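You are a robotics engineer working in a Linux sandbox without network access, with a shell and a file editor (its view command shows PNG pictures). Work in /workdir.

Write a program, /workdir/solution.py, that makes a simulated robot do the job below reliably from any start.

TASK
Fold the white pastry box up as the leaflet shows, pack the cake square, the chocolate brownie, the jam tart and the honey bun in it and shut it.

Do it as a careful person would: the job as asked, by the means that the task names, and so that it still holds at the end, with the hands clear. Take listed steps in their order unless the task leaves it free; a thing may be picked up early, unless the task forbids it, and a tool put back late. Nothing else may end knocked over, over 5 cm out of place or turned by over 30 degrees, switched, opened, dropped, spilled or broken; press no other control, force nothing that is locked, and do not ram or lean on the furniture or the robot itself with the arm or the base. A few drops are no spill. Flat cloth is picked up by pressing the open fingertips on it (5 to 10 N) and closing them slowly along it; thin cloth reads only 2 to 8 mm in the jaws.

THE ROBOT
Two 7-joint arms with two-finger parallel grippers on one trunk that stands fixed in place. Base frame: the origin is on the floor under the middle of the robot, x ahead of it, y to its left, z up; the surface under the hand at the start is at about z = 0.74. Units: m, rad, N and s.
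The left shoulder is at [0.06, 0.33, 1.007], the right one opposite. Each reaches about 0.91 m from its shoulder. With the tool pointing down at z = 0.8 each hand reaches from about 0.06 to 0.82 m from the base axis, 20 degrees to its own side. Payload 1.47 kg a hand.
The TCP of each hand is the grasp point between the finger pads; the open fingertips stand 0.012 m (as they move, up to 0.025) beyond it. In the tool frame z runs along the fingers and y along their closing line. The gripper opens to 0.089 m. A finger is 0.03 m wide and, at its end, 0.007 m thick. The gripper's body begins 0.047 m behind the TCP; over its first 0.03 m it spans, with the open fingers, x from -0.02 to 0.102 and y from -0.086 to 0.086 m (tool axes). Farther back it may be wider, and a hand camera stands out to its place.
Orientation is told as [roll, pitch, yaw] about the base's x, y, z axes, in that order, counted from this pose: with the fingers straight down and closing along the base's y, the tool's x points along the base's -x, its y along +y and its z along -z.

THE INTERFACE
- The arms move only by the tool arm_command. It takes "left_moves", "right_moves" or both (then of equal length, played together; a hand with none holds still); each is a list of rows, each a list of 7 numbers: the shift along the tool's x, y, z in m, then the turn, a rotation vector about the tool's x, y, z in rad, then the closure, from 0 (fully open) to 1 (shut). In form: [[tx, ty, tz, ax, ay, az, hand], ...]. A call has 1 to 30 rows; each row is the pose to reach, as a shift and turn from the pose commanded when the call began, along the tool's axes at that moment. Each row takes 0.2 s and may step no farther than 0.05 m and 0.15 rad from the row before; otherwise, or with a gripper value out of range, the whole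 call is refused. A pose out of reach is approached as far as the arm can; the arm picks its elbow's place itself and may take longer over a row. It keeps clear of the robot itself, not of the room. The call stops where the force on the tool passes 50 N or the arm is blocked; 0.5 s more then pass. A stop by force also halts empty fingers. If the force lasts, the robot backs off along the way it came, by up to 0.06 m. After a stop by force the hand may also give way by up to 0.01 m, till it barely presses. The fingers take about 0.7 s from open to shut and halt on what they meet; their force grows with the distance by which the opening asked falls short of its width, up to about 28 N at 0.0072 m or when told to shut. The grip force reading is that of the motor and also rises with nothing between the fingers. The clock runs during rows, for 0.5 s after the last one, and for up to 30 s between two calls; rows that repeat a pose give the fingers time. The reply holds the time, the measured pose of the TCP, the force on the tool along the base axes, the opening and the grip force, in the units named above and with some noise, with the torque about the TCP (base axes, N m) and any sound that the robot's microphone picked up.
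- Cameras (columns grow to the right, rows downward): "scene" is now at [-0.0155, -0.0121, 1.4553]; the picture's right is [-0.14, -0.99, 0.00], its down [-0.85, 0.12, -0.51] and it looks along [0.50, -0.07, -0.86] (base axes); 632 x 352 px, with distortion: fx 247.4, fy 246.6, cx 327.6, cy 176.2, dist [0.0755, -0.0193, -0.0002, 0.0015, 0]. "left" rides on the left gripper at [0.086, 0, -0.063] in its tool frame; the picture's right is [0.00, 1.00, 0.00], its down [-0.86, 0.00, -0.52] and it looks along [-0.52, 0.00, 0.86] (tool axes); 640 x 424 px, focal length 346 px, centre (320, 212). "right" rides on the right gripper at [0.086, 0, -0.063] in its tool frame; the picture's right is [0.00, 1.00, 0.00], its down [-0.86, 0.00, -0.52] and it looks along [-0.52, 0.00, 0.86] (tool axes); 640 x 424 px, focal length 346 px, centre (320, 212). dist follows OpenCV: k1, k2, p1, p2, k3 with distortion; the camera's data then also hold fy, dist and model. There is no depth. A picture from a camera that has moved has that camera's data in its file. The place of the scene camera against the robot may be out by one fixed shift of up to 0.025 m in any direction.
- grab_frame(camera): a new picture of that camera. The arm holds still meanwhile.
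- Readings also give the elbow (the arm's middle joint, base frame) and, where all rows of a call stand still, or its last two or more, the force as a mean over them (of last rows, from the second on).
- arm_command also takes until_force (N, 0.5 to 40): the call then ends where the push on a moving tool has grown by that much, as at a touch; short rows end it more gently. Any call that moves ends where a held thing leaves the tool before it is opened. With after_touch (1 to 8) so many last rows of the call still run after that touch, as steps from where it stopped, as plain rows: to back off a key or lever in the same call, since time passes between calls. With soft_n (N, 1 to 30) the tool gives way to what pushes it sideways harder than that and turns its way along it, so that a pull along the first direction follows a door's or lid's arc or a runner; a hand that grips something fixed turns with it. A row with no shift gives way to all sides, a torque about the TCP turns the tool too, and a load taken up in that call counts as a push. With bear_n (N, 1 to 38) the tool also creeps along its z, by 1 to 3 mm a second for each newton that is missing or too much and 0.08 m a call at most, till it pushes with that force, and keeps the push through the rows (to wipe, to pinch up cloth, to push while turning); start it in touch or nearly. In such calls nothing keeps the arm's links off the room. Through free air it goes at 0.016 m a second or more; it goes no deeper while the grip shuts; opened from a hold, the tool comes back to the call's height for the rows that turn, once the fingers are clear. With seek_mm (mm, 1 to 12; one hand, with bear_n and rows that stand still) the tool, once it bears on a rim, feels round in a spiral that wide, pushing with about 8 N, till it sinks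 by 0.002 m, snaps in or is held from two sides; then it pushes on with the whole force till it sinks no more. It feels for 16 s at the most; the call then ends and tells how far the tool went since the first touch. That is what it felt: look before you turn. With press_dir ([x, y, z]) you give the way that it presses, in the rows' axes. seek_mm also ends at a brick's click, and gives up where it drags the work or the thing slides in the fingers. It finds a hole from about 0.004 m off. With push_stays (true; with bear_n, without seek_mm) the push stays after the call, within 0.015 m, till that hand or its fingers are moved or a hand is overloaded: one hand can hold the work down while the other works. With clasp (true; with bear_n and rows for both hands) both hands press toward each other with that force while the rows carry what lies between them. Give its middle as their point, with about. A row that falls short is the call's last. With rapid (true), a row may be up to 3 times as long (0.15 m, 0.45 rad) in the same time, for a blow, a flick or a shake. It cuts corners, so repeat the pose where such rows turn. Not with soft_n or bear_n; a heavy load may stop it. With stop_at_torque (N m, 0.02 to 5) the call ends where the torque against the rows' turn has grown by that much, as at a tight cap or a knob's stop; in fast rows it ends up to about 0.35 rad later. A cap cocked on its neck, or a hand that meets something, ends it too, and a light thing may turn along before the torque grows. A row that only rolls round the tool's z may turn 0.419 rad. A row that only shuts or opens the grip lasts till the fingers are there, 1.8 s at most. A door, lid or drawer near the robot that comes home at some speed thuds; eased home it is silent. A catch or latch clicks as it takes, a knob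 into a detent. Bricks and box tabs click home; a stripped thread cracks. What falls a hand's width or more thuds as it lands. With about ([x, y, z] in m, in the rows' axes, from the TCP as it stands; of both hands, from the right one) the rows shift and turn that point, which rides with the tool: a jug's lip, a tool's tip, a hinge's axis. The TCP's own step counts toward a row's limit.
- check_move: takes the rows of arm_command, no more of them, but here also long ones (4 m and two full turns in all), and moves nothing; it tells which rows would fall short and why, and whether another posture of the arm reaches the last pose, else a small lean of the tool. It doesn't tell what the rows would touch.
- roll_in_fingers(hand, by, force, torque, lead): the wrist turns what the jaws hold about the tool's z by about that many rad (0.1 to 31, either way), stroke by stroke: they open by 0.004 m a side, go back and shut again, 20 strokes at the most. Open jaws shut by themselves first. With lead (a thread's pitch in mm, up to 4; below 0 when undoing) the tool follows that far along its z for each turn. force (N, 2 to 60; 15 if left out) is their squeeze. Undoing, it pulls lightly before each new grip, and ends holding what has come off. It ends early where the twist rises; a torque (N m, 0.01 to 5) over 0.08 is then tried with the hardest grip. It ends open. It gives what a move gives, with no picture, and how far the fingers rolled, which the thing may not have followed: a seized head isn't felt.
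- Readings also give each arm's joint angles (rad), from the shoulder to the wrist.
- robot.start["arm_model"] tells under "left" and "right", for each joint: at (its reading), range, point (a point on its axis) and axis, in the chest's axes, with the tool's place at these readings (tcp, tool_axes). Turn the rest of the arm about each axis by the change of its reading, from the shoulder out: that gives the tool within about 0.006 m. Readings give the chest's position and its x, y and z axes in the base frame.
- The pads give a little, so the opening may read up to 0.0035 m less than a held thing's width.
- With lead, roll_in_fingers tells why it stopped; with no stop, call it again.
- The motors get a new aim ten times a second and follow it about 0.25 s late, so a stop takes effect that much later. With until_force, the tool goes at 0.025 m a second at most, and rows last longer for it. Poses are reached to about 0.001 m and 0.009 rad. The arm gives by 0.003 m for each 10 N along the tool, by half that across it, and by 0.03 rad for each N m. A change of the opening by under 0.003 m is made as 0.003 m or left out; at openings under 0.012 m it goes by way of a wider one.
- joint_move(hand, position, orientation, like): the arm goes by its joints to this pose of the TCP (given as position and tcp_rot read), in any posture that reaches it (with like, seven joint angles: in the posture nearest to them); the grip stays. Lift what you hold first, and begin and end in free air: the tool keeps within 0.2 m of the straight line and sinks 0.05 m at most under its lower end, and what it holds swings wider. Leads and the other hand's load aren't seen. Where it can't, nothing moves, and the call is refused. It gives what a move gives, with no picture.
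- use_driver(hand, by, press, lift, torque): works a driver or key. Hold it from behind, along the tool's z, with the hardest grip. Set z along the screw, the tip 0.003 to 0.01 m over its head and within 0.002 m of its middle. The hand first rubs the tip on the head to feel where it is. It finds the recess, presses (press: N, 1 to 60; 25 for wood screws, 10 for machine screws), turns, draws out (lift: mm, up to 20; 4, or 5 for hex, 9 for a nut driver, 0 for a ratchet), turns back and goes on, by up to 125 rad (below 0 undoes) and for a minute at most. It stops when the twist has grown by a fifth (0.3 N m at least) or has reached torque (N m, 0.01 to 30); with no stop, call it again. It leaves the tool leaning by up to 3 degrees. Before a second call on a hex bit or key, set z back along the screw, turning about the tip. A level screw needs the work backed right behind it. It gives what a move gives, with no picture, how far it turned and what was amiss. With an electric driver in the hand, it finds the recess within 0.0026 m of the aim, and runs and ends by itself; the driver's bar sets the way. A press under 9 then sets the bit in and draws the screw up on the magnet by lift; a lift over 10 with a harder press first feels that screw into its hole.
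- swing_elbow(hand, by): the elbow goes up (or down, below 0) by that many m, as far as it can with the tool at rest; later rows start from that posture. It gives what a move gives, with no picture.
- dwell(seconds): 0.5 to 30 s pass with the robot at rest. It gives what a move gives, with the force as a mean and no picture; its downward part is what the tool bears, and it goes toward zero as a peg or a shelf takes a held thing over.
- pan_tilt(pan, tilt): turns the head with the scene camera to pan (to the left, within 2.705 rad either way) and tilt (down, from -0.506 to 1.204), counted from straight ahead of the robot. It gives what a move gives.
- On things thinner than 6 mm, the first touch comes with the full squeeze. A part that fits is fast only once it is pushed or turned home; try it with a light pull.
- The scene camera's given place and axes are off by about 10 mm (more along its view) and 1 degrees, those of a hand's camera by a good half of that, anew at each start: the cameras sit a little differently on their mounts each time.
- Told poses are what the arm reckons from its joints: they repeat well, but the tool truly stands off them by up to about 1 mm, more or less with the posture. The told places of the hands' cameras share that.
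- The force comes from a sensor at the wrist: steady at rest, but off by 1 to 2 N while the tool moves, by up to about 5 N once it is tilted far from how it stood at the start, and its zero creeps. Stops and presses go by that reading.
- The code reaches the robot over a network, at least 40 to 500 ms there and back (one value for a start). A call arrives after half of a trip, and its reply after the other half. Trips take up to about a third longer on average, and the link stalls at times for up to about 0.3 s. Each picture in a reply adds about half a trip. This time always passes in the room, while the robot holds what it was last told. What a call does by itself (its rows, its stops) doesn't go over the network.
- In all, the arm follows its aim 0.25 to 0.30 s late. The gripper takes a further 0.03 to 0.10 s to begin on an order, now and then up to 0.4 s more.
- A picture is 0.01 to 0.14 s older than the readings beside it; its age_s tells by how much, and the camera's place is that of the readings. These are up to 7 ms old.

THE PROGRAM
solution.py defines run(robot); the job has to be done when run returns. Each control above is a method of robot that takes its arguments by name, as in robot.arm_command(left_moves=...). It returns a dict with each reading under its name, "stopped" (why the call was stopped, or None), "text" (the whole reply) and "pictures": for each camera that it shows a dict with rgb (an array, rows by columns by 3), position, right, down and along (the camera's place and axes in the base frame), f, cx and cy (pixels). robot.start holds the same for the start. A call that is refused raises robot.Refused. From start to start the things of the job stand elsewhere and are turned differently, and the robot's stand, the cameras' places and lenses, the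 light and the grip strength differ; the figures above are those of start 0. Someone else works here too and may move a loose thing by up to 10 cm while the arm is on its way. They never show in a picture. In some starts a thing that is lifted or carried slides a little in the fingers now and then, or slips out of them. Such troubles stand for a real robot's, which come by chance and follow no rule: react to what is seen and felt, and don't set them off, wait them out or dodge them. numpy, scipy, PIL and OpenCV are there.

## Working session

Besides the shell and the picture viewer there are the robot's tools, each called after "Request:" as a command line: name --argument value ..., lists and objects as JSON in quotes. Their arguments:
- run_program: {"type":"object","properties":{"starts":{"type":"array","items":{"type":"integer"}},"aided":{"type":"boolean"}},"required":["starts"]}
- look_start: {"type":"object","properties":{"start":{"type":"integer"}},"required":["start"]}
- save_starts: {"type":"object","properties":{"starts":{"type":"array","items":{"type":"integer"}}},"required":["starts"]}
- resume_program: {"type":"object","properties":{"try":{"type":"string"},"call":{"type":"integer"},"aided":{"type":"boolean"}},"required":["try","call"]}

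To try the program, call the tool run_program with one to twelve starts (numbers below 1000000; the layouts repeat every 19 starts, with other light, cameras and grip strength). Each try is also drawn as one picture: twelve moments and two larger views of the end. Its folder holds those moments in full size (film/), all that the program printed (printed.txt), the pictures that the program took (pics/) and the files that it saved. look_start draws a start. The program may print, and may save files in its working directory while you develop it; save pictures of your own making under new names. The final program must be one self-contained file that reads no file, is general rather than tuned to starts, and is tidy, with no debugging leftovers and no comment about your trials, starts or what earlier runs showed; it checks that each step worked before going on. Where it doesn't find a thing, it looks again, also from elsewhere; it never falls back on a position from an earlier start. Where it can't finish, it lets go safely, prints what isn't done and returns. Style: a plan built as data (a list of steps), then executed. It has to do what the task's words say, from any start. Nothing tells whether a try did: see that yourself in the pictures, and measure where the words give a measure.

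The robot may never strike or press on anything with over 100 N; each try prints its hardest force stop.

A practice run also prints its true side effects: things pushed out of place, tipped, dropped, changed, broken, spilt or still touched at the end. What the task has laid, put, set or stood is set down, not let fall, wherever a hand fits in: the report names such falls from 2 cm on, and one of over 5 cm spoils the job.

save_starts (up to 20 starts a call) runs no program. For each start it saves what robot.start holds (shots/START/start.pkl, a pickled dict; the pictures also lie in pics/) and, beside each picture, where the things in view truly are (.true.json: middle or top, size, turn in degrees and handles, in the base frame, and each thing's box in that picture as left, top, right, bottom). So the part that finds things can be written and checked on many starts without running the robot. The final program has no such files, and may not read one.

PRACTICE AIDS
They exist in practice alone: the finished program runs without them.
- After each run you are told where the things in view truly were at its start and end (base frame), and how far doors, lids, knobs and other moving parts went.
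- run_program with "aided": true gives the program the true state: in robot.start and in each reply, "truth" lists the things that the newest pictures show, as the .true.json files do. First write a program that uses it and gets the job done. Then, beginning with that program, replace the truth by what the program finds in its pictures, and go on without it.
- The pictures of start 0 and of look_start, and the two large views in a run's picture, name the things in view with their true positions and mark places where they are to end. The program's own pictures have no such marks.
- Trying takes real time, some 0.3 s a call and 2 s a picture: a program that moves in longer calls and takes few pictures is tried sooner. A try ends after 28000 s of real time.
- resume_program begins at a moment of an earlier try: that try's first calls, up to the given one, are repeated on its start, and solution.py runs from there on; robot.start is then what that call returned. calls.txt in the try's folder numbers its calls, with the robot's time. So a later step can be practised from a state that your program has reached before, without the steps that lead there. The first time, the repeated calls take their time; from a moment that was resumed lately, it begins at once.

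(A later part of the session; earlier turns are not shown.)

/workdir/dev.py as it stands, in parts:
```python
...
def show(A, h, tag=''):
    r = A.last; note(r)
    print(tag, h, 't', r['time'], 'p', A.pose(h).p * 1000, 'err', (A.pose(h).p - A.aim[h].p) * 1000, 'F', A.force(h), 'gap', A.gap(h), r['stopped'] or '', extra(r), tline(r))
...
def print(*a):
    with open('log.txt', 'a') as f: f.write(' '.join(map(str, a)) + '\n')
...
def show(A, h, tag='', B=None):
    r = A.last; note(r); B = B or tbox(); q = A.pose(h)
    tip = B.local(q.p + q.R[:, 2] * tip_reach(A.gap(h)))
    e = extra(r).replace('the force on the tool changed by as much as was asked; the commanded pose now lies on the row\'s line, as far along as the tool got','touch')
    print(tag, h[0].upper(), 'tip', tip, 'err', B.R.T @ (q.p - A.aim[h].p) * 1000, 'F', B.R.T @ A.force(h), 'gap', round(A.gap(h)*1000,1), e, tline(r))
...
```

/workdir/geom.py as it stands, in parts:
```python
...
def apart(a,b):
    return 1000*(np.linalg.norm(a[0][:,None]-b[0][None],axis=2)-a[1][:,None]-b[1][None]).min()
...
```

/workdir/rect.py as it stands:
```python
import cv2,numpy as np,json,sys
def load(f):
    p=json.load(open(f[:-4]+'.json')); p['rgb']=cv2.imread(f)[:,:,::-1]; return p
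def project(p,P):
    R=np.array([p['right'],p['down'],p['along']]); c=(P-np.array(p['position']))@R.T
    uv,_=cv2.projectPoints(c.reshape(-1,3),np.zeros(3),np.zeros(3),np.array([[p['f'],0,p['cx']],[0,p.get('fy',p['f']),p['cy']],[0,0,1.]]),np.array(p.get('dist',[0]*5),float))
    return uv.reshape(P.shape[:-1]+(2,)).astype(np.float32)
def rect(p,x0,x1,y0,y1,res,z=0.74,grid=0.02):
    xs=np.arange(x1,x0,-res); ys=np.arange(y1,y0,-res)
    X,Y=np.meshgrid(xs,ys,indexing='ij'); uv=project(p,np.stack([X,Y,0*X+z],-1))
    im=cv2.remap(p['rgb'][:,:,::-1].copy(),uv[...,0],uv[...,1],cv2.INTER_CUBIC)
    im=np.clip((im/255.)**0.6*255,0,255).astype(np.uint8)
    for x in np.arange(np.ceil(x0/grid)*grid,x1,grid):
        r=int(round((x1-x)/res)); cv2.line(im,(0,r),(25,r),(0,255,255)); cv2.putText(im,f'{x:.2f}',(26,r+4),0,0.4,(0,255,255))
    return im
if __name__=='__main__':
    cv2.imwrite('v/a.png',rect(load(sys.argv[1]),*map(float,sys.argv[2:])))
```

```bash
cd /workdir && python3 - <<'E'
import json,glob,collections,pickle
N=collections.Counter()
for s in range(19):
    T={x['name']:x for f in glob.glob(f'shots/{s}/pics/*.true.json') for x in json.load(open(f))['things']}
    N.update(T.keys())
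    st=pickle.load(open(f'shots/{s}/start.pkl','rb'))
    print(s,T['white pastry box']['centre'],st['left_position'],st['right_position'],st['left_tcp_rot'],st['right_tcp_rot'],st['head pan, tilt'],st['chest position'], round(st['pictures']['left']['f']),round(st['pictures']['right']['f']),round(st['pictures']['scene']['f']))
print(N)
print(st.keys()); print({k:(v if k!='rgb' else v.shape) for k,v in st['pictures']['left'].items()})
print(T['white pastry box'],T['jam tart'],T['white pastry box left side'])
E
python3 - <<'E'
import cv2,numpy as np,glob
ims=[cv2.imread(f'/workdir/shots/{s}/pics/'+sorted(f for f in __import__('os').listdir(f'/workdir/shots/{s}/pics') if f.endswith('scene.png'))[0]) for s in (6,7,16,9)]
cv2.imwrite('/workdir/v/a.png',np.vstack([np.hstack(ims[:2]),np.hstack(ims[2:])]))
E
```

```text
0 [0.388, -0.248, 0.741] [0.4948, 0.11, 1.0138] [0.4041, -0.2267, 1.04] [0.0, 0.0, 0.0] [0.0, 0.0, -0.004] [-0.138, 1.042] [0.0001, 0.0001, 1.007] 346 346 247
1 [0.439, -0.166, 0.741] [0.4091, 0.2167, 1.0657] [0.4524, -0.0985, 0.9842] [0.002, 0.0, 0.002] [0.0, 0.0, 0.0] [0.099, 1.025] [-0.0002, -0.0001, 1.0071] 346 346 215
2 [0.454, -0.206, 0.741] [0.4913, 0.2098, 1.0001] [0.467, -0.2635, 0.9996] [0.0, -0.001, 0.002] [0.002, 0.0, 0.0] [0.112, 0.981] [0.0001, -0.0, 1.0069] 346 346 230
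3 [0.426, -0.116, 0.741] [0.4018, 0.23, 1.043] [0.374, -0.1167, 1.0708] [0.0, 0.0, 0.002] [0.0, 0.0, 0.0] [0.101, 0.983] [0.0001, 0.0, 1.0072] 346 346 269
4 [0.393, -0.148, 0.741] [0.4129, 0.2087, 1.035] [0.4483, -0.1155, 0.985] [0.0, 0.0, 0.0] [0.0, 0.0, 0.0] [-0.03, 1.063] [0.0, 0.0001, 1.007] 346 346 287
5 [0.375, -0.214, 0.741] [0.4381, 0.1479, 1.0003] [0.4152, -0.2047, 1.0217] [0.0, 0.002, 0.002] [0.0, 0.0, 0.0] [0.017, 1.049] [0.0001, -0.0001, 1.0071] 346 346 244
6 [0.318, -0.004, 0.741] [0.436, 0.4691, 1.0134] [0.4609, -0.0384, 1.0107] [-0.002, 0.0, 0.0] [0.0, 0.0, 0.002] [0.405, 1.07] [-0.0001, 0.0001, 1.007] 346 346 232
7 [0.52, -0.183, 0.741] [0.4354, 0.1566, 1.0134] [0.6075, -0.2316, 0.9923] [0.0, 0.0, 0.002] [0.0, 0.0, 0.0] [-0.12, 0.988] [0.0, 0.0001, 1.007] 346 346 214
8 [0.368, -0.248, 0.741] [0.5168, 0.1349, 0.9709] [0.4217, -0.1898, 1.0101] [0.0, 0.002, 0.003] [-0.002, 0.0, 0.002] [-0.271, 1.047] [-0.0001, -0.0002, 1.0069] 346 346 215
9 [0.443, -0.153, 0.741] [0.4052, 0.2242, 1.0351] [0.421, -0.1934, 1.0329] [-0.002, 0.0, 0.002] [0.0, 0.0, 0.0] [0.03, 1.016] [0.0003, 0.0001, 1.0071] 346 346 216
10 [0.362, -0.235, 0.741] [0.4406, 0.1421, 1.0193] [0.5495, -0.3301, 0.9657] [-0.002, 0.0, 0.002] [0.0, 0.0, 0.0] [-0.318, 1.059] [-0.0, 0.0, 1.0069] 346 346 223
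11 [0.396, -0.165, 0.741] [0.556, 0.3152, 0.9987] [0.4441, -0.1294, 1.0525] [0.0, 0.0, 0.003] [0.0, 0.0, 0.0] [0.07, 1.026] [0.0001, -0.0, 1.0069] 346 346 266
12 [0.462, -0.034, 0.741] [0.4232, 0.3246, 1.0263] [0.4559, -0.0793, 1.01] [0.0, 0.0, -0.002] [0.0, 0.0, 0.0] [0.246, 0.974] [-0.0001, 0.0, 1.0071] 346 346 245
13 [0.417, -0.251, 0.741] [0.3856, 0.0682, 1.074] [0.3756, -0.2706, 1.0677] [0.0, 0.0, 0.002] [0.001, -0.002, 0.0] [-0.031, 1.04] [0.0001, 0.0, 1.007] 346 346 218
14 [0.403, -0.147, 0.741] [0.4787, 0.3003, 0.9778] [0.3851, -0.07, 1.0699] [0.0, 0.0, 0.0] [0.0, -0.002, 0.002] [0.159, 1.031] [-0.0, -0.0, 1.007] 346 346 253
15 [0.503, -0.2, 0.741] [0.4314, 0.1661, 1.0428] [0.5515, -0.197, 0.9841] [-0.002, 0.004, 0.002] [0.0, 0.0, 0.0] [-0.206, 0.99] [-0.0002, -0.0, 1.0069] 346 346 259
16 [0.382, -0.308, 0.741] [0.388, 0.0547, 1.0823] [0.4372, -0.2852, 1.0017] [0.0, 0.0, 0.002] [0.0, 0.0, 0.002] [-0.115, 1.037] [0.0001, -0.0001, 1.0071] 346 346 275
17 [0.383, -0.165, 0.741] [0.4174, 0.2001, 1.0686] [0.4362, -0.2244, 1.028] [0.0, -0.004, 0.0] [0.0, -0.002, 0.002] [0.054, 1.038] [0.0002, -0.0, 1.0071] 346 346 267
18 [0.48, -0.14, 0.741] [0.4623, 0.2677, 0.9805] [0.3746, -0.1148, 1.0764] [0.0, -0.002, 0.002] [0.0, -0.002, 0.0] [-0.021, 0.976] [-0.0001, -0.0001, 1.007] 346 346 284
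Counter({'white pastry box': 19, 'cake square': 19, 'white pastry box inside': 19, 'chocolate brownie': 19, 'jam tart': 19, 'honey bun': 19, 'white pastry box front wall': 19, 'white pastry box left side': 18, 'white pastry box back wall': 18, 'white pastry box right side': 16, 'white pastry box wall top': 15, 'white pastry box left back ear': 15, 'white pastry box left front ear': 13, 'box leaflet': 13, 'folded yellow t-shirt': 12, 'white pastry box inner wall': 10, 'white pastry box right front ear': 10, 't-shirt leaflet': 9, 'white pastry box right back ear': 8, 'folded pink t-shirt': 6, 'white pastry box lid': 4, 'white pastry box left lid wing': 4})
dict_keys(['stopped', 'text', 'time', 'left_position', 'left_tcp_rot', 'left_contact_force', 'left_moment', 'left_finger_gap', 'left_gripper_force', 'left_joint angles', 'left_elbow', 'right_position', 'right_tcp_rot', 'right_contact_force', 'right_moment', 'right_finger_gap', 'right_gripper_force', 'right_joint angles', 'right_elbow', 'chest position', 'chest axes', 'head pan, tilt', 'pictures', 'arm_model'])
{'position': array([0.3753, 0.2679, 1.0431]), 'right': array([5.e-04, 1.e+00, 7.e-04]), 'down': array([ 8.551e-01, -8.000e-04,  5.185e-01]), 'along': array([ 5.185e-01,  4.000e-04, -8.551e-01]), 'f': 346.5, 'cx': 320.0, 'cy': 212.0, 'age_s': 0.076, 'rgb': (424, 640, 3)}Traceback (most recent call last):
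  File "<stdin>", line 10, in <module>
KeyError: 'white pastry box left side'
```

View /workdir/v/a.png

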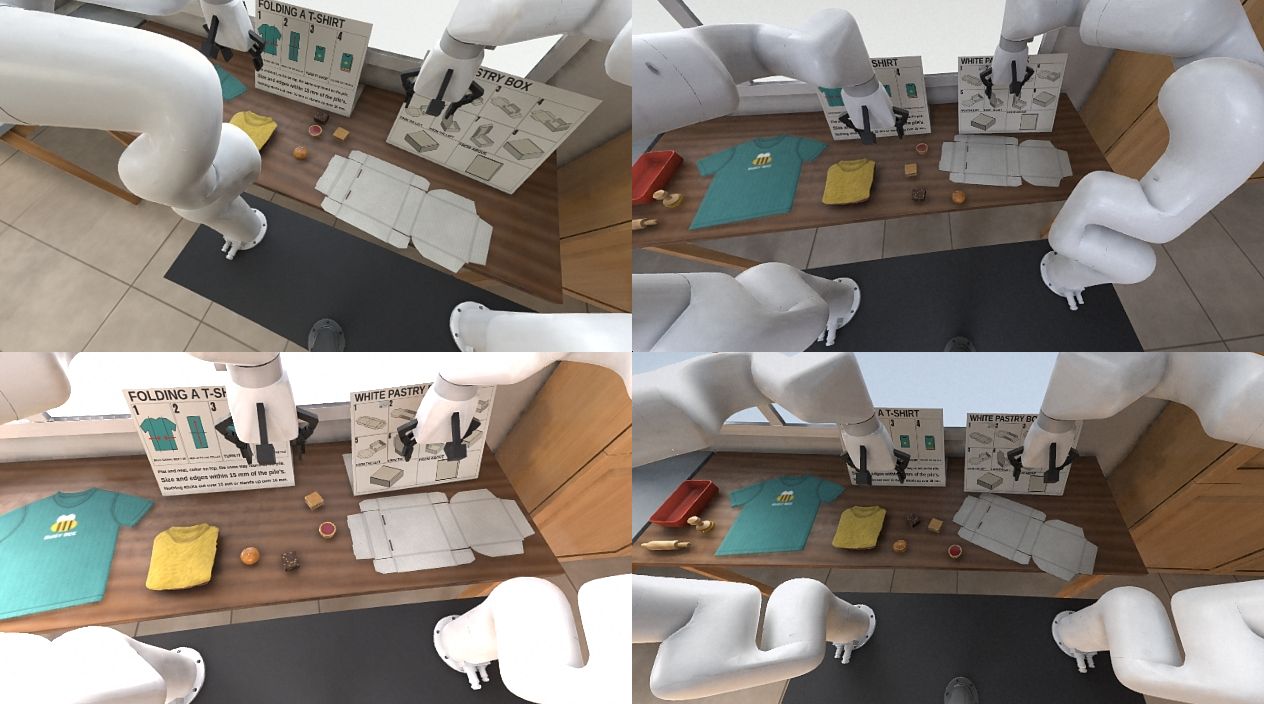

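```bash
cd /workdir && python3 - <<'E'
import cv2,numpy as np,glob,pickle
from rect import *
out=[]
for s in (6,10,8,16):
    p=pickle.load(open(f'shots/{s}/start.pkl','rb'))['pictures']['scene']
    xs=np.arange(1.6,0,-0.005); ys=np.arange(-0.5,-2.0,-0.005)
    X,Y=np.meshgrid(xs,ys,indexing='ij'); uv=project(p,np.stack([X,Y,0*X],-1))
    im=cv2.remap(p['rgb'][:,:,::-1].copy(),uv[...,0],uv[...,1],cv2.INTER_CUBIC)
    for y in np.arange(-0.6,-2,-0.2):
        c=int((-0.5-y)/0.005); cv2.line(im,(c,0),(c,10),(0,255,255)); cv2.putText(im,f'{y:.1f}',(c-12,22),0,0.35,(0,255,255))
    out.append(im)
cv2.imwrite('v/a.png',np.hstack(out))
E
```

```text
(no output)
```

View /workdir/v/a.png

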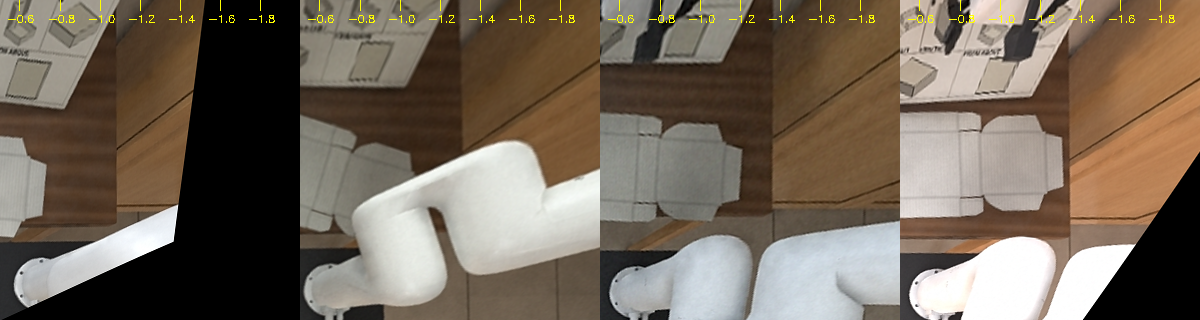

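```bash
cd /workdir && ls runs/044_*/ runs/044_*/pics | head -40; cat runs/044_*/pics/*.json | head -c 1500; echo; ls shots/17/pics; python3 -c "
import json
T=json.load(open([f for f in __import__('glob').glob('shots/17/pics/*scene.true.json')][0]))
for x in T['things']: print(x)
" | cut -c1-330 | head -14; du -sh runs
```

```text
runs/044_start17/:
calls.txt
film
film.png
log.txt
pics
printed.txt
s_t1.png
s_t2.png
s_t3.png
solution.py

runs/044_start17/pics:
117_left.json
117_left.png
118_left.json
118_left.png
125_left.json
125_left.png
128_left.json
128_left.png
129_right.json
129_right.png
{"position": [0.4137, -0.095, 0.8412], "right": [-0.016, -0.9998, -0.0068], "down": [-0.8545, 0.0102, 0.5194], "along": [-0.5193, 0.0141, -0.8545], "f": 346.5, "cx": 320.0, "cy": 212.0, "age_s": 0.049}{"position": [0.4137, -0.095, 0.8413], "right": [-0.0161, -0.9998, -0.0067], "down": [-0.8544, 0.0103, 0.5194], "along": [-0.5194, 0.0141, -0.8545], "f": 346.5, "cx": 320.0, "cy": 212.0, "age_s": 0.042}{"position": [0.4135, -0.0931, 0.879], "right": [-0.0136, -0.9999, 0.0077], "down": [-0.8561, 0.0156, 0.5166], "along": [-0.5167, 0.0004, -0.8562], "f": 346.5, "cx": 320.0, "cy": 212.0, "age_s": 0.02}{"position": [0.4129, -0.0926, 0.9466], "right": [-0.0125, -0.9999, 0.0031], "down": [-0.8564, 0.0123, 0.5162], "along": [-0.5162, 0.0038, -0.8565], "f": 346.5, "cx": 320.0, "cy": 212.0, "age_s": 0.025}{"position": [0.3208, -0.3387, 0.9432], "right": [-0.9999, 0.0119, 0.0042], "down": [0.0123, 0.8555, 0.5178], "along": [0.0025, 0.5178, -0.8555], "f": 346.5, "cx": 320.0, "cy": 212.0, "age_s": 0.021}
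000_left.json
000_left.png
000_left.true.json
000_right.json
000_right.png
000_right.true.json
000_scene.json
000_scene.png
000_scene.true.json
{'name': 'white pastry box', 'centre': [0.383, -0.165, 0.741], 'size': [0.163, 0.173, 0.003], 'yaw': -176.0, 'tilt': 0, 'foot_top_z': [0.74, 0.743], 'box': [358, 160, 419, 207]}
{'name': 'cake square', 'centre': [0.535, 0.1, 0.752], 'size': [0.045, 0.045, 0.024], 'yaw': 143.0, 'tilt': 0, 'foot_top_z': [0.74, 0.764], 'box': [299, 131, 317, 148]}
{'name': 'white pastry box inside', 'top': [0.383, -0.167, 0.743], 'size': [0.136, 0.136], 'yaw': -176.0}
{'name': 'chocolate brownie', 'centre': [0.423, 0.258, 0.751], 'size': [0.048, 0.042, 0.022], 'yaw': 101.0, 'tilt': 0, 'foot_top_z': [0.74, 0.762], 'box': [248, 157, 265, 172]}
{'name': 'jam tart', 'centre': [0.279, 0.058, 0.75], 'size': [0.05, 0.05, 0.021], 'yaw': 169.0, 'tilt': 0, 'foot_top_z': [0.74, 0.761], 'box': [305, 200, 322, 216]}
{'name': 'honey bun', 'centre': [0.369, 0.143, 0.752], 'size': [0.051, 0.051, 0.024], 'yaw': 29.0, 'tilt': 0, 'foot_top_z': [0.74, 0.764], 'box': [281, 173, 298, 189]}
{'name': 'box leaflet', 'centre': [0.647, -0.187, 0.873], 'size': [0.42, 0.193, 0.265], 'yaw': -85.0, 'tilt': 0, 'foot_top_z': [0.74, 1.005], 'box': [331, 40, 463, 143]}
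{'name': 'white pastry box back wall', 'centre': [0.39, -0.276, 0.741], 'moves': 'turns', 'axis': [-1.0, -0.07, 0.0], 'pivot': [0.389, -0.251, 0.741], 'now': -0.0, 'shut_open': [90.0, 0.0], 'box': [411, 160, 437, 206]}
{'name': 'white pastry box left back ear', 'centre': [0.496, -0.269, 0.741], 'handles': [[0.488, -0.29, 0.741]], 'moves': 'turns', 'axis': [-1.0, -0.07, 0.0], 'pivot': [0.495, -0.241, 0.741], 'now': 0.0, 'shut_open': [90.0, 0.0], 'box': [407, 149, 427, 160]}
{'name': 'white pastry box left side', 'centre': [0.489, -0.158, 0.741], 'moves': 'turns', 'axis': [0.07, -1.0, 0.0], 'pivot': [0.465, -0.16, 0.741], 'now': 0.0, 'shut_open': [90.0, 0.0], 'box': [357, 149, 410, 161]}
{'name': 'white pastry box right back ear', 'centre': [0.285, -0.282, 0.741], 'handles': [[0.29, -0.303, 0.741]], 'moves': 'turns', 'axis': [-1.0, -0.07, 0.0], 'pivot': [0.282, -0.255, 0.741], 'now': 0.0, 'shut_open': [90.0, 0.0], 'box': [419, 207, 441, 221]}
{'name': 'white pastry box lid', 'centre': [0.397, -0.382, 0.741], 'moves': 'turns', 'axis': [-1.0, -0.07, 0.0], 'pivot': [0.392, -0.3, 0.741], 'now': 0.0, 'shut_open': [90.0, 0.0], 'box': [427, 161, 494, 206]}
{'name': 'white pastry box left lid wing', 'centre': [0.493, -0.379, 0.741], 'handles': [[0.508, -0.389, 0.741]], 'moves': 'turns', 'axis': [0.07, -1.0, 0.0], 'pivot': [0.474, -0.377, 0.741], 'now': 0.0, 'shut_open': [90.0, 0.0], 'box': [428, 151, 475, 162]}
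{'name': 'white pastry box right side', 'centre': [0.277, -0.172, 0.741], 'moves': 'turns', 'axis': [-0.07, 1.0, 0.0], 'pivot': [0.302, -0.17, 0.741], 'now': 0.0, 'shut_open': [90.0, 0.0], 'box': [362, 206, 422, 223]}
355M	runs
```

```bash
cd /workdir && ls runs/038*/pics runs/051*/pics runs/046*/pics | tr '\n' ' '; python3 - <<'E'
import cv2,numpy as np,glob
a=cv2.imread('runs/044_start17/pics/129_right.png'); b=cv2.imread('runs/044_start17/pics/128_left.png')
c=cv2.imread(sorted(glob.glob('runs/046*/pics/*left.png'))[-1]); d=cv2.imread(sorted(glob.glob('runs/046*/pics/*right.png'))[-1])
cv2.imwrite('v/a.png',np.vstack([np.hstack([a,b]),np.hstack([c,d])]))
E
```

```text
runs/038_start17/pics: 027_left.json 027_left.png  runs/046_start17/pics: 151_scene.json 151_scene.png 152_scene.json 152_scene.png 163_scene.json 163_scene.png 171_scene.json 171_scene.png 172_scene.json 172_scene.png 176_scene.json 176_scene.png 186_scene.json 186_scene.png 187_left.json 187_left.png 188_right.json 188_right.png  runs/051_start17/pics: 238_left.json 238_left.png 246_left.json 246_left.png 249_left.json 249_left.png 251_left.json 251_left.png 253_left.json 253_left.png 260_left.json 260_left.png 261_scene.json 261_scene.png 
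```

View /workdir/v/a.png

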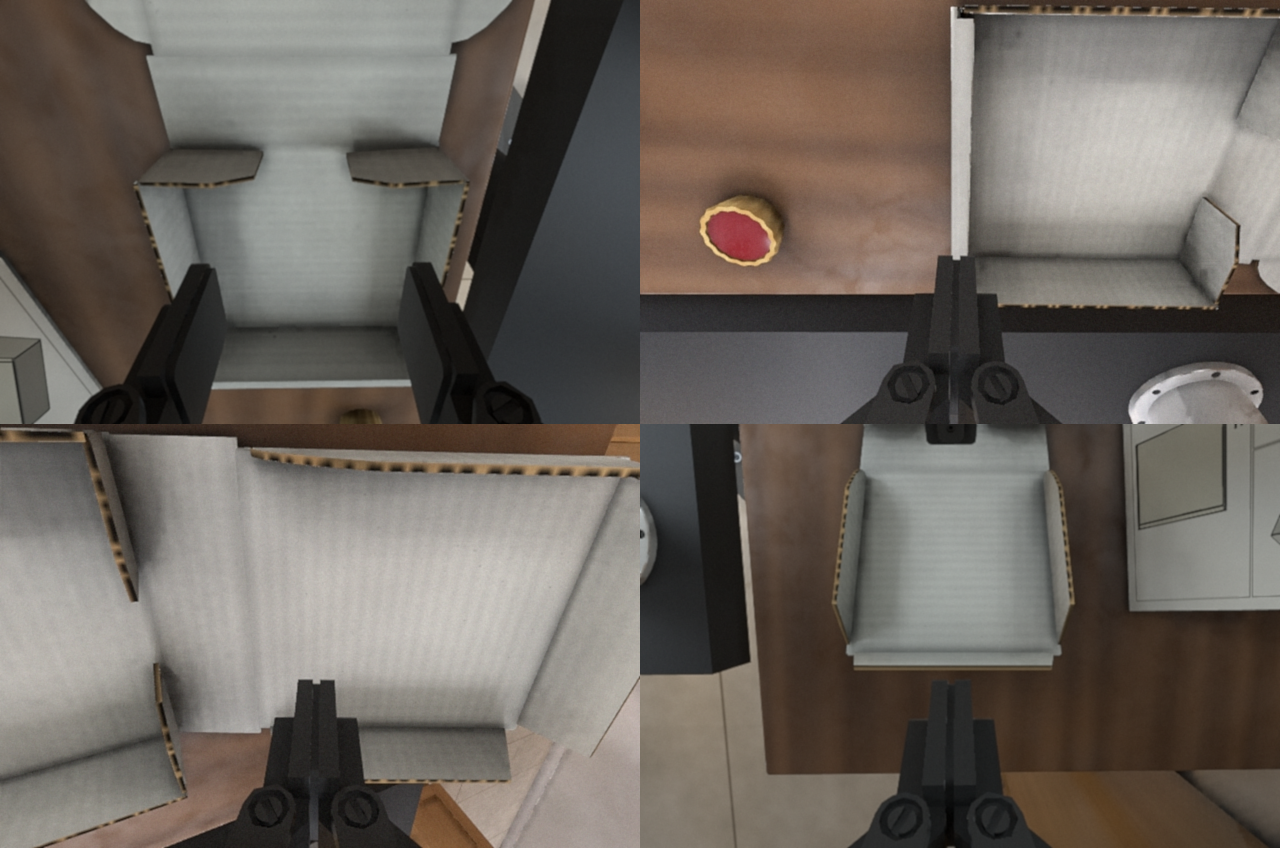

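```bash
cd /workdir && mkdir -p src old && mv e?.py f1.py f2_044.py f3_051.py f4_051.py kin.py old/
cat > src/a_core.py <<'E'
"""Folds the pastry box, packs the four pastries into it and shuts it.

Lengths are in mm, with z counted from the table top; angles are in degrees. In the box's own
frame X points away from the robot and Y from the lid toward the front wall.
"""
import re
from collections import namedtuple

import cv2
import numpy as np
from scipy.spatial.transform import Rotation

X, Y, UP = np.eye(3)
TABLE = 740.0 * UP
HANDS = ("left", "right")
OWN_SIDE = {"left": 1, "right": -1}
OPEN = 88.9
DOWN = np.diag([-1.0, 1.0, -1.0])


class Failed(Exception):
    """A step did not have its effect."""


# ---------------------------------------------------------------------------------- geometry

def sin(deg):
    return np.sin(np.radians(deg))


def cos(deg):
    return np.cos(np.radians(deg))


def unit(v):
    return v / np.linalg.norm(v, axis=-1, keepdims=True)


def turn(axis, deg):
    return cv2.Rodrigues(np.radians(deg) * np.asarray(axis, float))[0]


def turn_between(a, b):
    return Rotation.from_matrix(a.T @ b).as_rotvec()


def axes(along, camera):
    """The tool's axes, from the way its fingers point and the side that its camera is on."""
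    z = unit(along)
    x = unit(camera - (camera @ z) * z)
    return np.column_stack([x, np.cross(z, x), z])


def upright(yaw):
    return turn(UP, yaw) @ DOWN


def tip_reach(gap):
    """How far the fingertips stand beyond the TCP at this opening."""
    return np.sqrt(55.0 ** 2 - (35.5 - (OPEN - gap) / 2) ** 2) - 29.8


class Pose:
    """The TCP's place, the tool's axes and the opening asked of the jaws."""

    def __init__(self, p, R, gap):
        self.p, self.R, self.gap = np.array(p, float), R, gap

    def shifted(self, by):
        return Pose(self.p + by, self.R, self.gap)

    def raised(self, by):
        return self.shifted(by * UP)

    def toward(self, other, t):
        R = self.R @ Rotation.from_rotvec(t * turn_between(self.R, other.R)).as_matrix()
        return Pose(self.p + t * (other.p - self.p), R, self.gap + t * (other.gap - self.gap))


class Frame:
    """A place and a heading on the table."""

    def __init__(self, x, y, yaw):
        self.x, self.y, self.yaw = x, y, yaw
        self.origin, self.R = np.array([x, y, 0.0]), turn(UP, yaw)

    def at(self, p):
        return self.origin + np.asarray(p, float) @ self.R.T

    def local(self, p):
        return (p - self.origin) @ self.R

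    def tip(self, p, R, gap=0, ask=None, pad=None, low=False):
        """The pose that brings the fingertips to p when they stand `gap` apart.

        With `pad` it is the tip of the finger on that side, with `low` the tips' lower corner.
        """
        point = np.array([0, 0, tip_reach(gap)])
        if pad is not None:
            point[1] = np.sign(R[:, 1] @ pad) * gap / 2
        if low:
            point[0] = -15 * np.clip(10 * R[2, 0], -1, 1)
        return Pose(self.at(p - R @ point), self.R @ R, gap if ask is None else ask)

    def swung(self, pose, pivot, axis, deg):
        R, centre = turn(self.R @ axis, deg), self.at(pivot)
        return Pose(centre + R @ (pose.p - centre), R @ pose.R, pose.gap)


ROOM = Frame(0, 0, 0)


# -------------------------------------------------------------------------------------- arms

class Arms:
    """Moves the hands through lists of poses and keeps the newest readings."""

    def __init__(self, robot):
        self.robot, self.reply = robot, robot.start
        self.aim = {hand: self.pose(hand) for hand in HANDS}

    def pose(self, hand):
        R = Rotation.from_euler("xyz", self.reply[hand + "_tcp_rot"]).as_matrix() @ DOWN
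        return Pose(1000 * np.array(self.reply[hand + "_position"]) - TABLE, R, self.gap(hand))

    def gap(self, hand):
        return 1000 * self.reply[hand + "_finger_gap"]

    def force(self, hand):
        return np.array(self.reply[hand + "_contact_force"])

    def take_up(self, hand):
        """Counts the next rows from where the hand truly is."""
        pose = self.pose(hand)
        self.aim[hand] = Pose(pose.p, pose.R, self.aim[hand].gap)

    def rows(self, paths, step, twist):
        """Cuts the paths, which run in step with each other, into rows of a legal length."""
        rows = {hand: [] for hand in paths}
        at = self.aim
        for i in range(max(map(len, paths.values()))):
            to = {hand: path[min(i, len(path) - 1)] for hand, path in paths.items()}
            size = max(max(np.linalg.norm(to[hand].p - at[hand].p) / step,
                           np.linalg.norm(turn_between(at[hand].R, to[hand].R)) / twist) for hand in paths)
            count = max(1, int(np.ceil(size - 1e-6)))
            for hand in paths:
                rows[hand] += [at[hand].toward(to[hand], (k + 1) / count) for k in range(count)]
            at = to
        return rows

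    def move(self, step=35, twist=0.12, carrying=False, options=None, **paths):
        rows = self.rows({h: p if isinstance(p, list) else [p] for h, p in paths.items()}, step, twist)
        while any(rows.values()):
            batch = {hand: poses[:30] for hand, poses in rows.items()}
            done = self.send(batch, options or {})
            if self.reply["stopped"] and (carrying or "held thing left" not in self.reply["text"]):
                raise Failed("the arm was stopped: " + str(self.reply["stopped"]))
            if "out of reach" in self.reply["text"]:
                raise Failed("a pose was out of reach")
            rows = {hand: poses[done:] for hand, poses in rows.items()}
            if self.reply["stopped"]:
                rows = self.rows(rows, step, twist)

    def send(self, batch, options):
        """Plays one call's rows and tells how many of them are done."""
        moves = {}
        for hand, poses in batch.items():
            aim = self.aim[hand]
            moves[hand + "_moves"] = [[*map(float, aim.R.T @ (q.p - aim.p) / 1000),
                                       *map(float, turn_between(aim.R, q.R)),
                                       float(np.clip(1 - q.gap / OPEN, 0, 1))] for q in poses]
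        self.reply = self.robot.arm_command(**moves, **options)
        stop = re.search(r"stopped in row (\d+)", self.reply["text"])
        for hand, poses in batch.items():
            done = int(stop.group(1)) - 1 if stop else len(poses)
            self.aim[hand] = poses[min(done, len(poses) - 1)]
            if self.reply["stopped"] or options or "out of reach" in self.reply["text"]:
                self.take_up(hand)
        return done

    def travel(self, **goals):
        """Goes through free air, turning each wrist the way round that its range allows."""
        ways = {hand: self.wrist_way(hand, goal) for hand, goal in goals.items()}
        if max(map(len, ways.values())) > 1:
            ways = {hand: way if len(way) > 1 else [self.aim[hand].toward(way[0], t) for t in (1 / 3, 2 / 3, 1)]
                    for hand, way in ways.items()}
        self.move(step=45, twist=0.145, **ways)

    def wrist_way(self, hand, goal):
        def wrist(R):
            yaw = np.degrees(np.arctan2(-R[1, 0] - R[0, 1], R[1, 1] - R[0, 0]))
            return (OWN_SIDE[hand] * yaw + 45) % 360 - 45

        aim = self.aim[hand]
        first, last = wrist(aim.R), wrist(goal.R)
        if abs(last - first) < 120:
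            return [goal]
        return [Pose(aim.p + t * (goal.p - aim.p), upright(OWN_SIDE[hand] * (first + t * (last - first))),
                     aim.gap + t * (goal.gap - aim.gap)) for t in (1 / 3, 2 / 3)] + [goal]

    def bear(self, hand, force, rows=5, stays=True):
        """Presses straight down; with `stays` the push lasts while the other hand works."""
        aim = self.aim[hand]
        options = {"bear_n": force, "press_dir": [float(v) for v in aim.R.T @ -UP], "push_stays": stays}
        self.move(options=options, **{hand: [aim] * rows})

    def ease_off(self, hand, by=100):
        self.move(**{hand: self.aim[hand].raised(by)})
        self.take_up(hand)

E
cat > src/b_vision.py <<'E'

# ----------------------------------------------------------------------- the blank's panels

CARD = 3.0
Panel = namedtuple("Panel", "name parent pivot axis outline")


def blank_panels():
    """The flat blank. Each panel turns about `axis` through `pivot`; above 0 it folds inward."""
    def both(half):
        return half + [(-x, y) for x, y in half[::-1]]

    def band(name, parent, half):
        y = half[0][1]
        return Panel(name, parent, (0, y), np.sign(y) * X, both(half))

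    panels = [Panel("base", None, (0, 0), X, both([(81.5, -86.5), (81.5, 86.6)])),
              band("front wall", "base", [(83, 86.6), (83, 135.8)]),
              band("wall top", "front wall", [(83, 135.8), (83, 142.4)]),
              band("inner wall", "wall top", [(79, 142.4), (76, 188.5)]),
              band("back wall", "base", [(82, -86.5), (82, -135.7)]),
              band("lid", "back wall", [(76.7, -135.7), (76.7, -298.5)]),
              band("flap", "lid", [(73, -298.5), (73, -322), (61, -339)])]
    for end, s in (("far", 1), ("near", -1)):
        def mirrored(points):
            return [(s * x, y) for x, y in points]

        side = end + " side"
        panels += [
            Panel(side, "base", (s * 81.5, 0), -s * Y, mirrored([(81.5, -83.2), (131, -83.2), (131, 83.2), (81.5, 83.2)])),
            Panel(end + " front ear", side, (0, 83.2), X,
                  mirrored([(84.5, 83.2), (129.5, 83.2), (129.5, 123), (119.5, 141.7), (84.5, 141.7)])),
            Panel(end + " back ear", side, (0, -83.2), -X,
                  mirrored([(84.5, -83.2), (129.5, -83.2), (129.5, -120), (119.5, -138.7), (84.5, -138.7)])),
            Panel(end + " wing", "lid", (s * 76.7, 0), -s * Y,
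                  mirrored([(76.7, -142.7), (98, -155), (112, -171), (118, -187.7), (118, -277.7), (76.7, -292.7)]))]
    return panels


PANELS = blank_panels()
NUMBER = {panel.name: i for i, panel in enumerate(PANELS)}


def panel_sides(panel):
    """Yields the two ends and the outward normal of each side of a panel."""
    corners = np.array([(*corner, CARD / 2) for corner in panel.outline])
    for a, b in zip(corners, np.roll(corners, -1, axis=0)):
        normal = unit(np.cross(b - a, UP))
        yield a, b, normal * np.sign(normal @ (a - corners.mean(axis=0)))


def rim_samples(spacing=5.0):
    """Points along all panels' rims: their panel, place, outward normal, and whether the rim is cut."""
    samples = []
    for i, panel in enumerate(PANELS):
        hinges = [other for other in PANELS[1:] if panel.name in (other.name, other.parent)]
        for a, b, normal in panel_sides(panel):
            cut = not any(abs(h.axis @ normal) < 0.01 and abs((a[:2] - h.pivot) @ normal[:2]) < 0.5 for h in hinges)
            count = int(np.linalg.norm(b - a) / spacing)
            samples += [(i, a + (b - a) * (k + 0.5) / count, normal, cut) for k in range(count)]
    return [np.array(column) for column in zip(*samples)]


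RIM_PANEL, RIM_POINT, RIM_OUT, RIM_CUT = rim_samples()
PANEL_BOUNDS = [np.array([(*normal, normal @ a) for a, _, normal in panel_sides(panel)]) for panel in PANELS]


def place_panels(state):
    """The rotations and shifts that take the flat panels to their places in the room."""
    R, t = np.empty((len(PANELS), 3, 3)), np.empty((len(PANELS), 3))
    R[0], t[0] = turn(UP, state["yaw"]), (state["x"], state["y"], 0)
    for i, panel in enumerate(PANELS[1:], 1):
        k, fold, pivot = NUMBER[panel.parent], turn(panel.axis, state[panel.name]), np.array([*panel.pivot, CARD / 2])
        R[i], t[i] = R[k] @ fold, t[k] + R[k] @ (pivot - fold @ pivot)
    return R, t


# ---------------------------------------------------------------------------------- pictures

MOUNT = ("tip", "pan", "roll", "right", "down", "along")


def hand_balls(pose):
    """Balls that cover a hand, as centres and radii."""
    balls = [(0, s * y, z, r) for s in (-1, 1) for y, z, r in
             ((pose.gap / 2 + 3, tip_reach(pose.gap) - 10, 20), (pose.gap / 2 + 7, -8, 21), (pose.gap / 2 + 16, -28, 23),
              (0.4 * pose.gap + 33, -55, 24))]
    balls = np.array(balls + [(0, 0, -110, 60), (0, 0, -180, 50), (0, 0, -250, 55)], float)
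    return pose.p + balls[:, :3] @ pose.R.T, balls[:, 3]


class View:
    """A picture and its camera. `state` holds the corrections of the hand cameras' mounts."""

    def __init__(self, name, picture, hands):
        self.name, self.rgb, self.hands = name, picture["rgb"], hands
        self.told_place = 1000 * np.array(picture["position"]) - TABLE
        self.told_axes = np.array([picture["right"], picture["down"], picture["along"]], float)
        self.focal = np.array([picture["f"], picture.get("fy", picture["f"])])
        self.centre = np.array([picture["cx"], picture["cy"]]) - 0.5
        self.dist = np.array(picture.get("dist", np.zeros(5)), float)
        self.size = np.array(self.rgb.shape[1::-1])
        self.pale = np.log(self.rgb[:, :, 2].astype(np.float32) + 20)
        self.slopes = {}

    def camera(self, state):
        fix = np.array([state.get((self.name, part), 0.0) for part in MOUNT])
        return self.told_place + fix[3:] @ self.told_axes, turn(fix[:3], 1) @ self.told_axes

    def project(self, points, state):
        place, R = self.camera(state)
        c = (points - place) @ R.T
        p = c[..., :2] / np.maximum(c[..., 2:], 1)
        if self.dist.any():
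            r2 = np.minimum((p * p).sum(axis=-1, keepdims=True), 2.5)
            p = p * (1 + r2 * (self.dist[0] + r2 * self.dist[1]))
        return p * self.focal + self.centre

    def rays(self, pixels, state):
        p = (pixels - self.centre) / self.focal
        if self.dist.any():
            p = cv2.undistortPoints(p.reshape(-1, 1, 2), np.eye(3), self.dist).reshape(p.shape)
        return unit(np.concatenate([p, np.ones_like(p[..., :1])], axis=-1) @ self.camera(state)[1])

    def on_level(self, pixels, z, state):
        place, rays = self.camera(state)[0], self.rays(np.asarray(pixels, float), state)
        return place + rays * ((z - place[2]) / rays[..., 2:])

    def shows(self, points, state):
        """Which points lie in the picture and are not hidden by a hand."""
        pixels, place = self.project(points, state), self.camera(state)[0]
        seen = ((pixels > 3) & (pixels < self.size - 4)).all(axis=-1)
        rays = unit(points - place)
        for pose in self.hands:
            centres, radii = hand_balls(pose)
            depth = rays @ (centres - place).T
            off = ((centres - place) ** 2).sum(axis=1) - depth ** 2
            nearer = depth < np.linalg.norm(points - place, axis=-1, keepdims=True) + radii
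            seen &= ~((off < radii ** 2) & (depth > 0) & nearer).any(axis=-1)
        return seen

    def fall(self, pixels, normals, blur):
        """How steeply the picture darkens along the normals, scaled to the height of the step."""
        if blur not in self.slopes:
            smooth = cv2.GaussianBlur(self.pale, (0, 0), blur)
            self.slopes[blur] = np.dstack(np.gradient(smooth)[::-1]) * -2.5 * np.hypot(blur, 1.0)
        grid = pixels.reshape(-1, pixels.shape[-2], 2).astype(np.float32)
        slope = np.concatenate([cv2.remap(self.slopes[blur], grid[i:i + 30000], None, cv2.INTER_LINEAR)
                                for i in range(0, len(grid), 30000)])
        return (slope.reshape(pixels.shape) * normals).sum(axis=-1)


# ------------------------------------------------------------------- fitting the box's model

Rims = namedtuple("Rims", "index flat pixel normal")


def panels_hit(view, pixels, state, R, t):
    """The panel that each pixel shows, or -1."""
    place, rays = view.camera(state)[0], view.rays(pixels, state)
    nearest, hit = np.full(len(pixels), np.inf), np.full(len(pixels), -1)
    for i, bounds in enumerate(PANEL_BOUNDS):
        eye, way = (place - t[i]) @ R[i], rays @ R[i]
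        depth = ((CARD if eye[2] > CARD / 2 else 0) - eye[2]) / (way[:, 2] + 1e-12)
        inside = ((eye + depth[:, None] * way) @ bounds[:, :3].T <= bounds[:, 3]).all(axis=1)
        first = inside & (depth > 0) & (depth < nearest)
        nearest[first], hit[first] = depth[first], i
    return hit


def in_room(index, flat, R, t):
    return np.einsum("nij,nj->ni", R[RIM_PANEL[index]], flat) + t[RIM_PANEL[index]]


def visible_rims(view, state, index=None):
    """The rim points at which the picture should step from a white face to something darker."""
    index = np.arange(len(RIM_PANEL)) if index is None else index
    R, t = place_panels(state)
    flat, out, panel = RIM_POINT[index], RIM_OUT[index], RIM_PANEL[index]
    facing = np.sign(((view.camera(state)[0] - in_room(index, flat, R, t)) * R[panel, :, 2]).sum(axis=1))
    half = facing[:, None] * CARD / 2 * UP
    front, along, beyond, back = (view.project(in_room(index, flat + shift, R, t), state)
                                  for shift in (half, half + np.cross(UP, out), half + out, -half))
    normal = unit((along - front)[:, ::-1] * (1, -1) + 1e-9)
    normal *= np.sign(((beyond - front) * normal).sum(axis=1))[:, None]
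    band = ((back - front) * normal).sum(axis=1) * RIM_CUT[index]
    inside, near, far = panels_hit(view, np.concatenate([front + k * normal for k in (-1.5, 2.5, 5)]),
                                   state, R, t).reshape(3, -1)
    clear = view.shows(in_room(index, flat + half, R, t), state)
    keep = clear & (inside == panel) & ((band > 1.2) | (near < 0) & (far < 0))
    return Rims(index[keep], (flat + half)[keep], front[keep], normal[keep])


def evidence(view, pixels, normals, blur):
    """Above 0 where an edge of the card lies at a pixel, below 0 where none does."""
    return np.clip(view.fall(pixels, normals, blur) / 0.45, -0.3, 1) - 0.35


def search_place(view, state, spread, yaw_spread, pitch):
    """The state with the best place on a grid round the given one."""
    rims = visible_rims(view, state)
    keep = np.linspace(0, len(rims.index) - 1, min(len(rims.index), 160)).astype(int)
    centre = np.array([state["x"], state["y"], 0])
    points = in_room(rims.index[keep], rims.flat[keep], *place_panels(state)) - centre
    shifts = np.array([(x, y, 0) for x in np.arange(-spread[0], spread[0] + 1, pitch)
                       for y in np.arange(-spread[1], spread[1] + 1, pitch)])
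    ways = np.cross(view.rays(rims.pixel[keep], state), view.rays(rims.pixel[keep] + rims.normal[keep, ::-1] * (1, -1), state))
    blur = round(max(1.0, 0.6 * pitch * view.focal[0] / np.linalg.norm(view.camera(state)[0] - centre)), 1)
    best = (-np.inf, state)
    for yaw in np.arange(-yaw_spread, yaw_spread + 0.1, pitch / 3):
        R = turn(UP, yaw)
        placed = points @ R.T + centre
        normals = unit(view.project(placed + unit(ways) @ R.T, state) - view.project(placed, state))
        normals *= np.sign((normals * rims.normal[keep]).sum(axis=1))[:, None]
        scores = evidence(view, view.project(placed + shifts[:, None], state), normals, blur).sum(axis=1)
        x, y, _ = centre + shifts[scores.argmax()]
        best = max(best, (scores.max(), {**state, "x": x, "y": y, "yaw": state["yaw"] + yaw}), key=lambda b: b[0])
    return best[1]


def search_fold(views, state, name, angles):
    """The state with the one of these angles at which a fold fits the pictures best."""
    moved = {name}
    for panel in PANELS:
        if panel.parent in moved:
            moved.add(panel.name)
    index = np.flatnonzero(np.isin(RIM_PANEL, [NUMBER[m] for m in moved]))

    def score(angle):
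        rims = [visible_rims(view, {**state, name: angle}, index) for view in views]
        return sum(evidence(v, r.pixel, r.normal, 2.0).sum() for v, r in zip(views, rims) if len(r.index))

    return {**state, name: max(angles, key=score)}


def find_edges(view, rims, reach):
    """For each rim point the distance, along its normal, to the likeliest edge; nan where there is none."""
    if not len(rims.index):
        return np.zeros(0)
    offsets = np.arange(-reach - 1, reach + 1.1, 0.5)
    fall = view.fall(rims.pixel[:, None] + offsets[:, None] * rims.normal[:, None], rims.normal[:, None], 0.7)
    before, mid, after = fall[:, :-2], fall[:, 1:-1], fall[:, 2:]
    merit = np.where((mid >= before) & (mid > after) & (mid > 0.14),
                     np.minimum(mid, 0.6) * np.exp(-0.5 * (offsets[1:-1] / reach) ** 2), 0)
    at = np.arange(len(merit)), merit.argmax(axis=1)
    fine = 0.25 * (after[at] - before[at]) / np.maximum(2 * mid[at] - before[at] - after[at], 1e-6)
    return np.where(merit[at] > 0, offsets[1:-1][at[1]] + fine, np.nan)


def refine(views, state, leeway, reaches=(10, 7, 5, 3, 3)):
    """Fits the values named in `leeway` to the pictures' edges; leeway tells how far each may be off."""
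    names, scale = list(leeway), np.array(list(leeway.values()), float)
    first = np.array([state.get(name, 0.0) for name in names])
    change = np.zeros(len(names))

    def changed(by):
        return {**state, **dict(zip(names, first + by * scale))}

    for reach in reaches:
        matches = []
        for view in views:
            rims = visible_rims(view, changed(change))
            offset = find_edges(view, rims, reach)
            matches.append((view, Rims(*(column[np.isfinite(offset)] for column in rims)), offset[np.isfinite(offset)]))

        def misses(by):
            now = changed(by)
            R, t = place_panels(now)
            return np.concatenate([((view.project(in_room(r.index, r.flat, R, t), now) - r.pixel) * r.normal).sum(axis=1) - offset
                                   for view, r, offset in matches])

        miss = misses(change)
        slope = np.column_stack([(misses(change + 0.01 * e) - miss) / 0.01 for e in np.eye(len(names))])
        step = np.zeros(len(names))
        for softness in np.geomspace(reach, max(0.6, reach / 5), 5):
            weight = 0.3 / (1 + ((miss + slope @ step) / softness) ** 2) ** 2
            step = -np.linalg.solve(slope.T @ (weight[:, None] * slope) + np.eye(len(names)),
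                                    slope.T @ (weight * miss) + change)
        change = change + step
    return changed(change)


def support(views, state, names=None):
    """How many rim points of these panels the pictures confirm, and how many they should show."""
    index = None if names is None else np.flatnonzero(np.isin(RIM_PANEL, [NUMBER[name] for name in names]))
    offsets = np.concatenate([find_edges(view, visible_rims(view, state, index), 3) for view in views])
    return int((np.abs(offsets) < 1.5).sum()), len(offsets)

E
cat > vt.py <<'E'
# offline vision helpers
import sys,json,glob,pickle,time,os
exec(open('/workdir/src/a_core.py').read()); exec(open('/workdir/src/b_vision.py').read())
np.set_printoptions(precision=1,suppress=True,linewidth=200)
FLAT={p.name:0.0 for p in PANELS[1:]}
def start(s):
    st=pickle.load(open(f'/workdir/shots/{s}/start.pkl','rb'))
    T={x['name']:x for f in glob.glob(f'/workdir/shots/{s}/pics/*.true.json') for x in json.load(open(f))['things']}
    return st,T
def true_pose(T):
    b=T['white pastry box']; return dict(x=b['centre'][0]*1000,y=b['centre'][1]*1000,yaw=b['yaw']%360-180)
def draw(view,state,sc=1,gamma=0.8):
    im=(255*(view.rgb[:,:,::-1]/255.)**gamma).astype(np.uint8); im=cv2.resize(im,None,fx=sc,fy=sc,interpolation=cv2.INTER_CUBIC)
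    r=visible_rims(view,state); off=find_edges(view,r,3)
    for p,o in zip(r.pixel,off):
        q=((p+0.5)*sc-0.5)*16
        cv2.circle(im,(int(q[0]),int(q[1])),18,(0,220,0) if abs(o)<1.5 else (0,0,255),-1,cv2.LINE_AA,4)
    return im
def sheet(ims,cols,f='/workdir/v/a.png'):
    h=max(i.shape[0] for i in ims); w=max(i.shape[1] for i in ims)
    ims=[cv2.copyMakeBorder(i,0,h-i.shape[0],0,w-i.shape[1],0) for i in ims]
    while len(ims)%cols: ims.append(ims[0]*0)
    cv2.imwrite(f,np.vstack([np.hstack(ims[i:i+cols]) for i in range(0,len(ims),cols)]))
E
cat > t1.py <<'E'
from vt import *
ims=[]
for s in range(19):
    st,T=start(s)
    class R: start=st
    A=Arms(R); v=View('scene',st['pictures']['scene'],[A.pose(h) for h in HANDS])
    t0=time.time()
    v.hands=[]
    s0=search_place(v,dict(FLAT,x=420,y=-150,yaw=0),(190,260),45,10)
    v.hands=[A.pose(h) for h in HANDS]
    s1=refine([v],s0,dict(x=20,y=20,yaw=5),(4,3,2))
    t=true_pose(T)
    print(s,np.array([s0[k]-t[k] for k in t]),np.array([s1[k]-t[k] for k in t]),support([v],s1),round(time.time()-t0,1))
    if s in(0,10,13,16): ims.append(draw(v,s1))
sheet(ims,2)
E
python3 t1.py
```

```text
0 [ 12.  -12.   -0.3] [  6.7 -12.7   0.6] (251, 300) 1.2
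1 [ 1. -4.  1.] [ 7.3 -7.6  0.1] (283, 301) 1.1
2 [ 36.  -24.    0.7] [ 27.9 -23.4   0.6] (143, 301) 1.0
3 [ 4.  6. -1.] [-0.1  5.7 -0.8] (240, 303) 1.0
4 [ 7.  28.   0.3] [12.6 28.3 -0.3] (133, 302) 1.0
5 [-15.  -16.   -0.7] [-16.6 -15.   -0.9] (243, 299) 1.1
6 [12. 14.  0.] [13.2 13.9  0.4] (159, 303) 1.1
7 [10.  -7.  -0.7] [15.1 -5.7 -0.3] (293, 298) 1.2
8 [  2. -12.  -2.] [ -3.1 -13.   -0.4] (294, 298) 1.2
9 [7. 3. 1.] [11.9  0.3  1. ] (278, 298) 1.1
10 [-2.  5.  3.] [0.4 7.3 1.4] (238, 300) 0.9
11 [ 4.  -5.   2.3] [ 5.2 -5.5  0.3] (290, 297) 0.9
12 [-22. -26.   2.] [-15.3 -22.8   0.1] (166, 303) 1.0
13 [-7.   1.  -0.3] [-7.7 -1.3 -0.1] (292, 297) 1.0
14 [-3. 37.  0.] [-7.  30.4  1. ] (145, 303) 1.1
15 [-13.  -10.    0.7] [-15.8  -6.3   0.6] (246, 302) 1.1
16 [-12.   -2.    0.7] [-9.  -3.7  0.1] (287, 299) 1.2
17 [ 7. 15.  1.] [11.1 17.2 -0.6] (159, 301) 1.2
18 [-10.   20.    1.3] [-5.5 18.5 -0. ] (291, 302) 1.2
```

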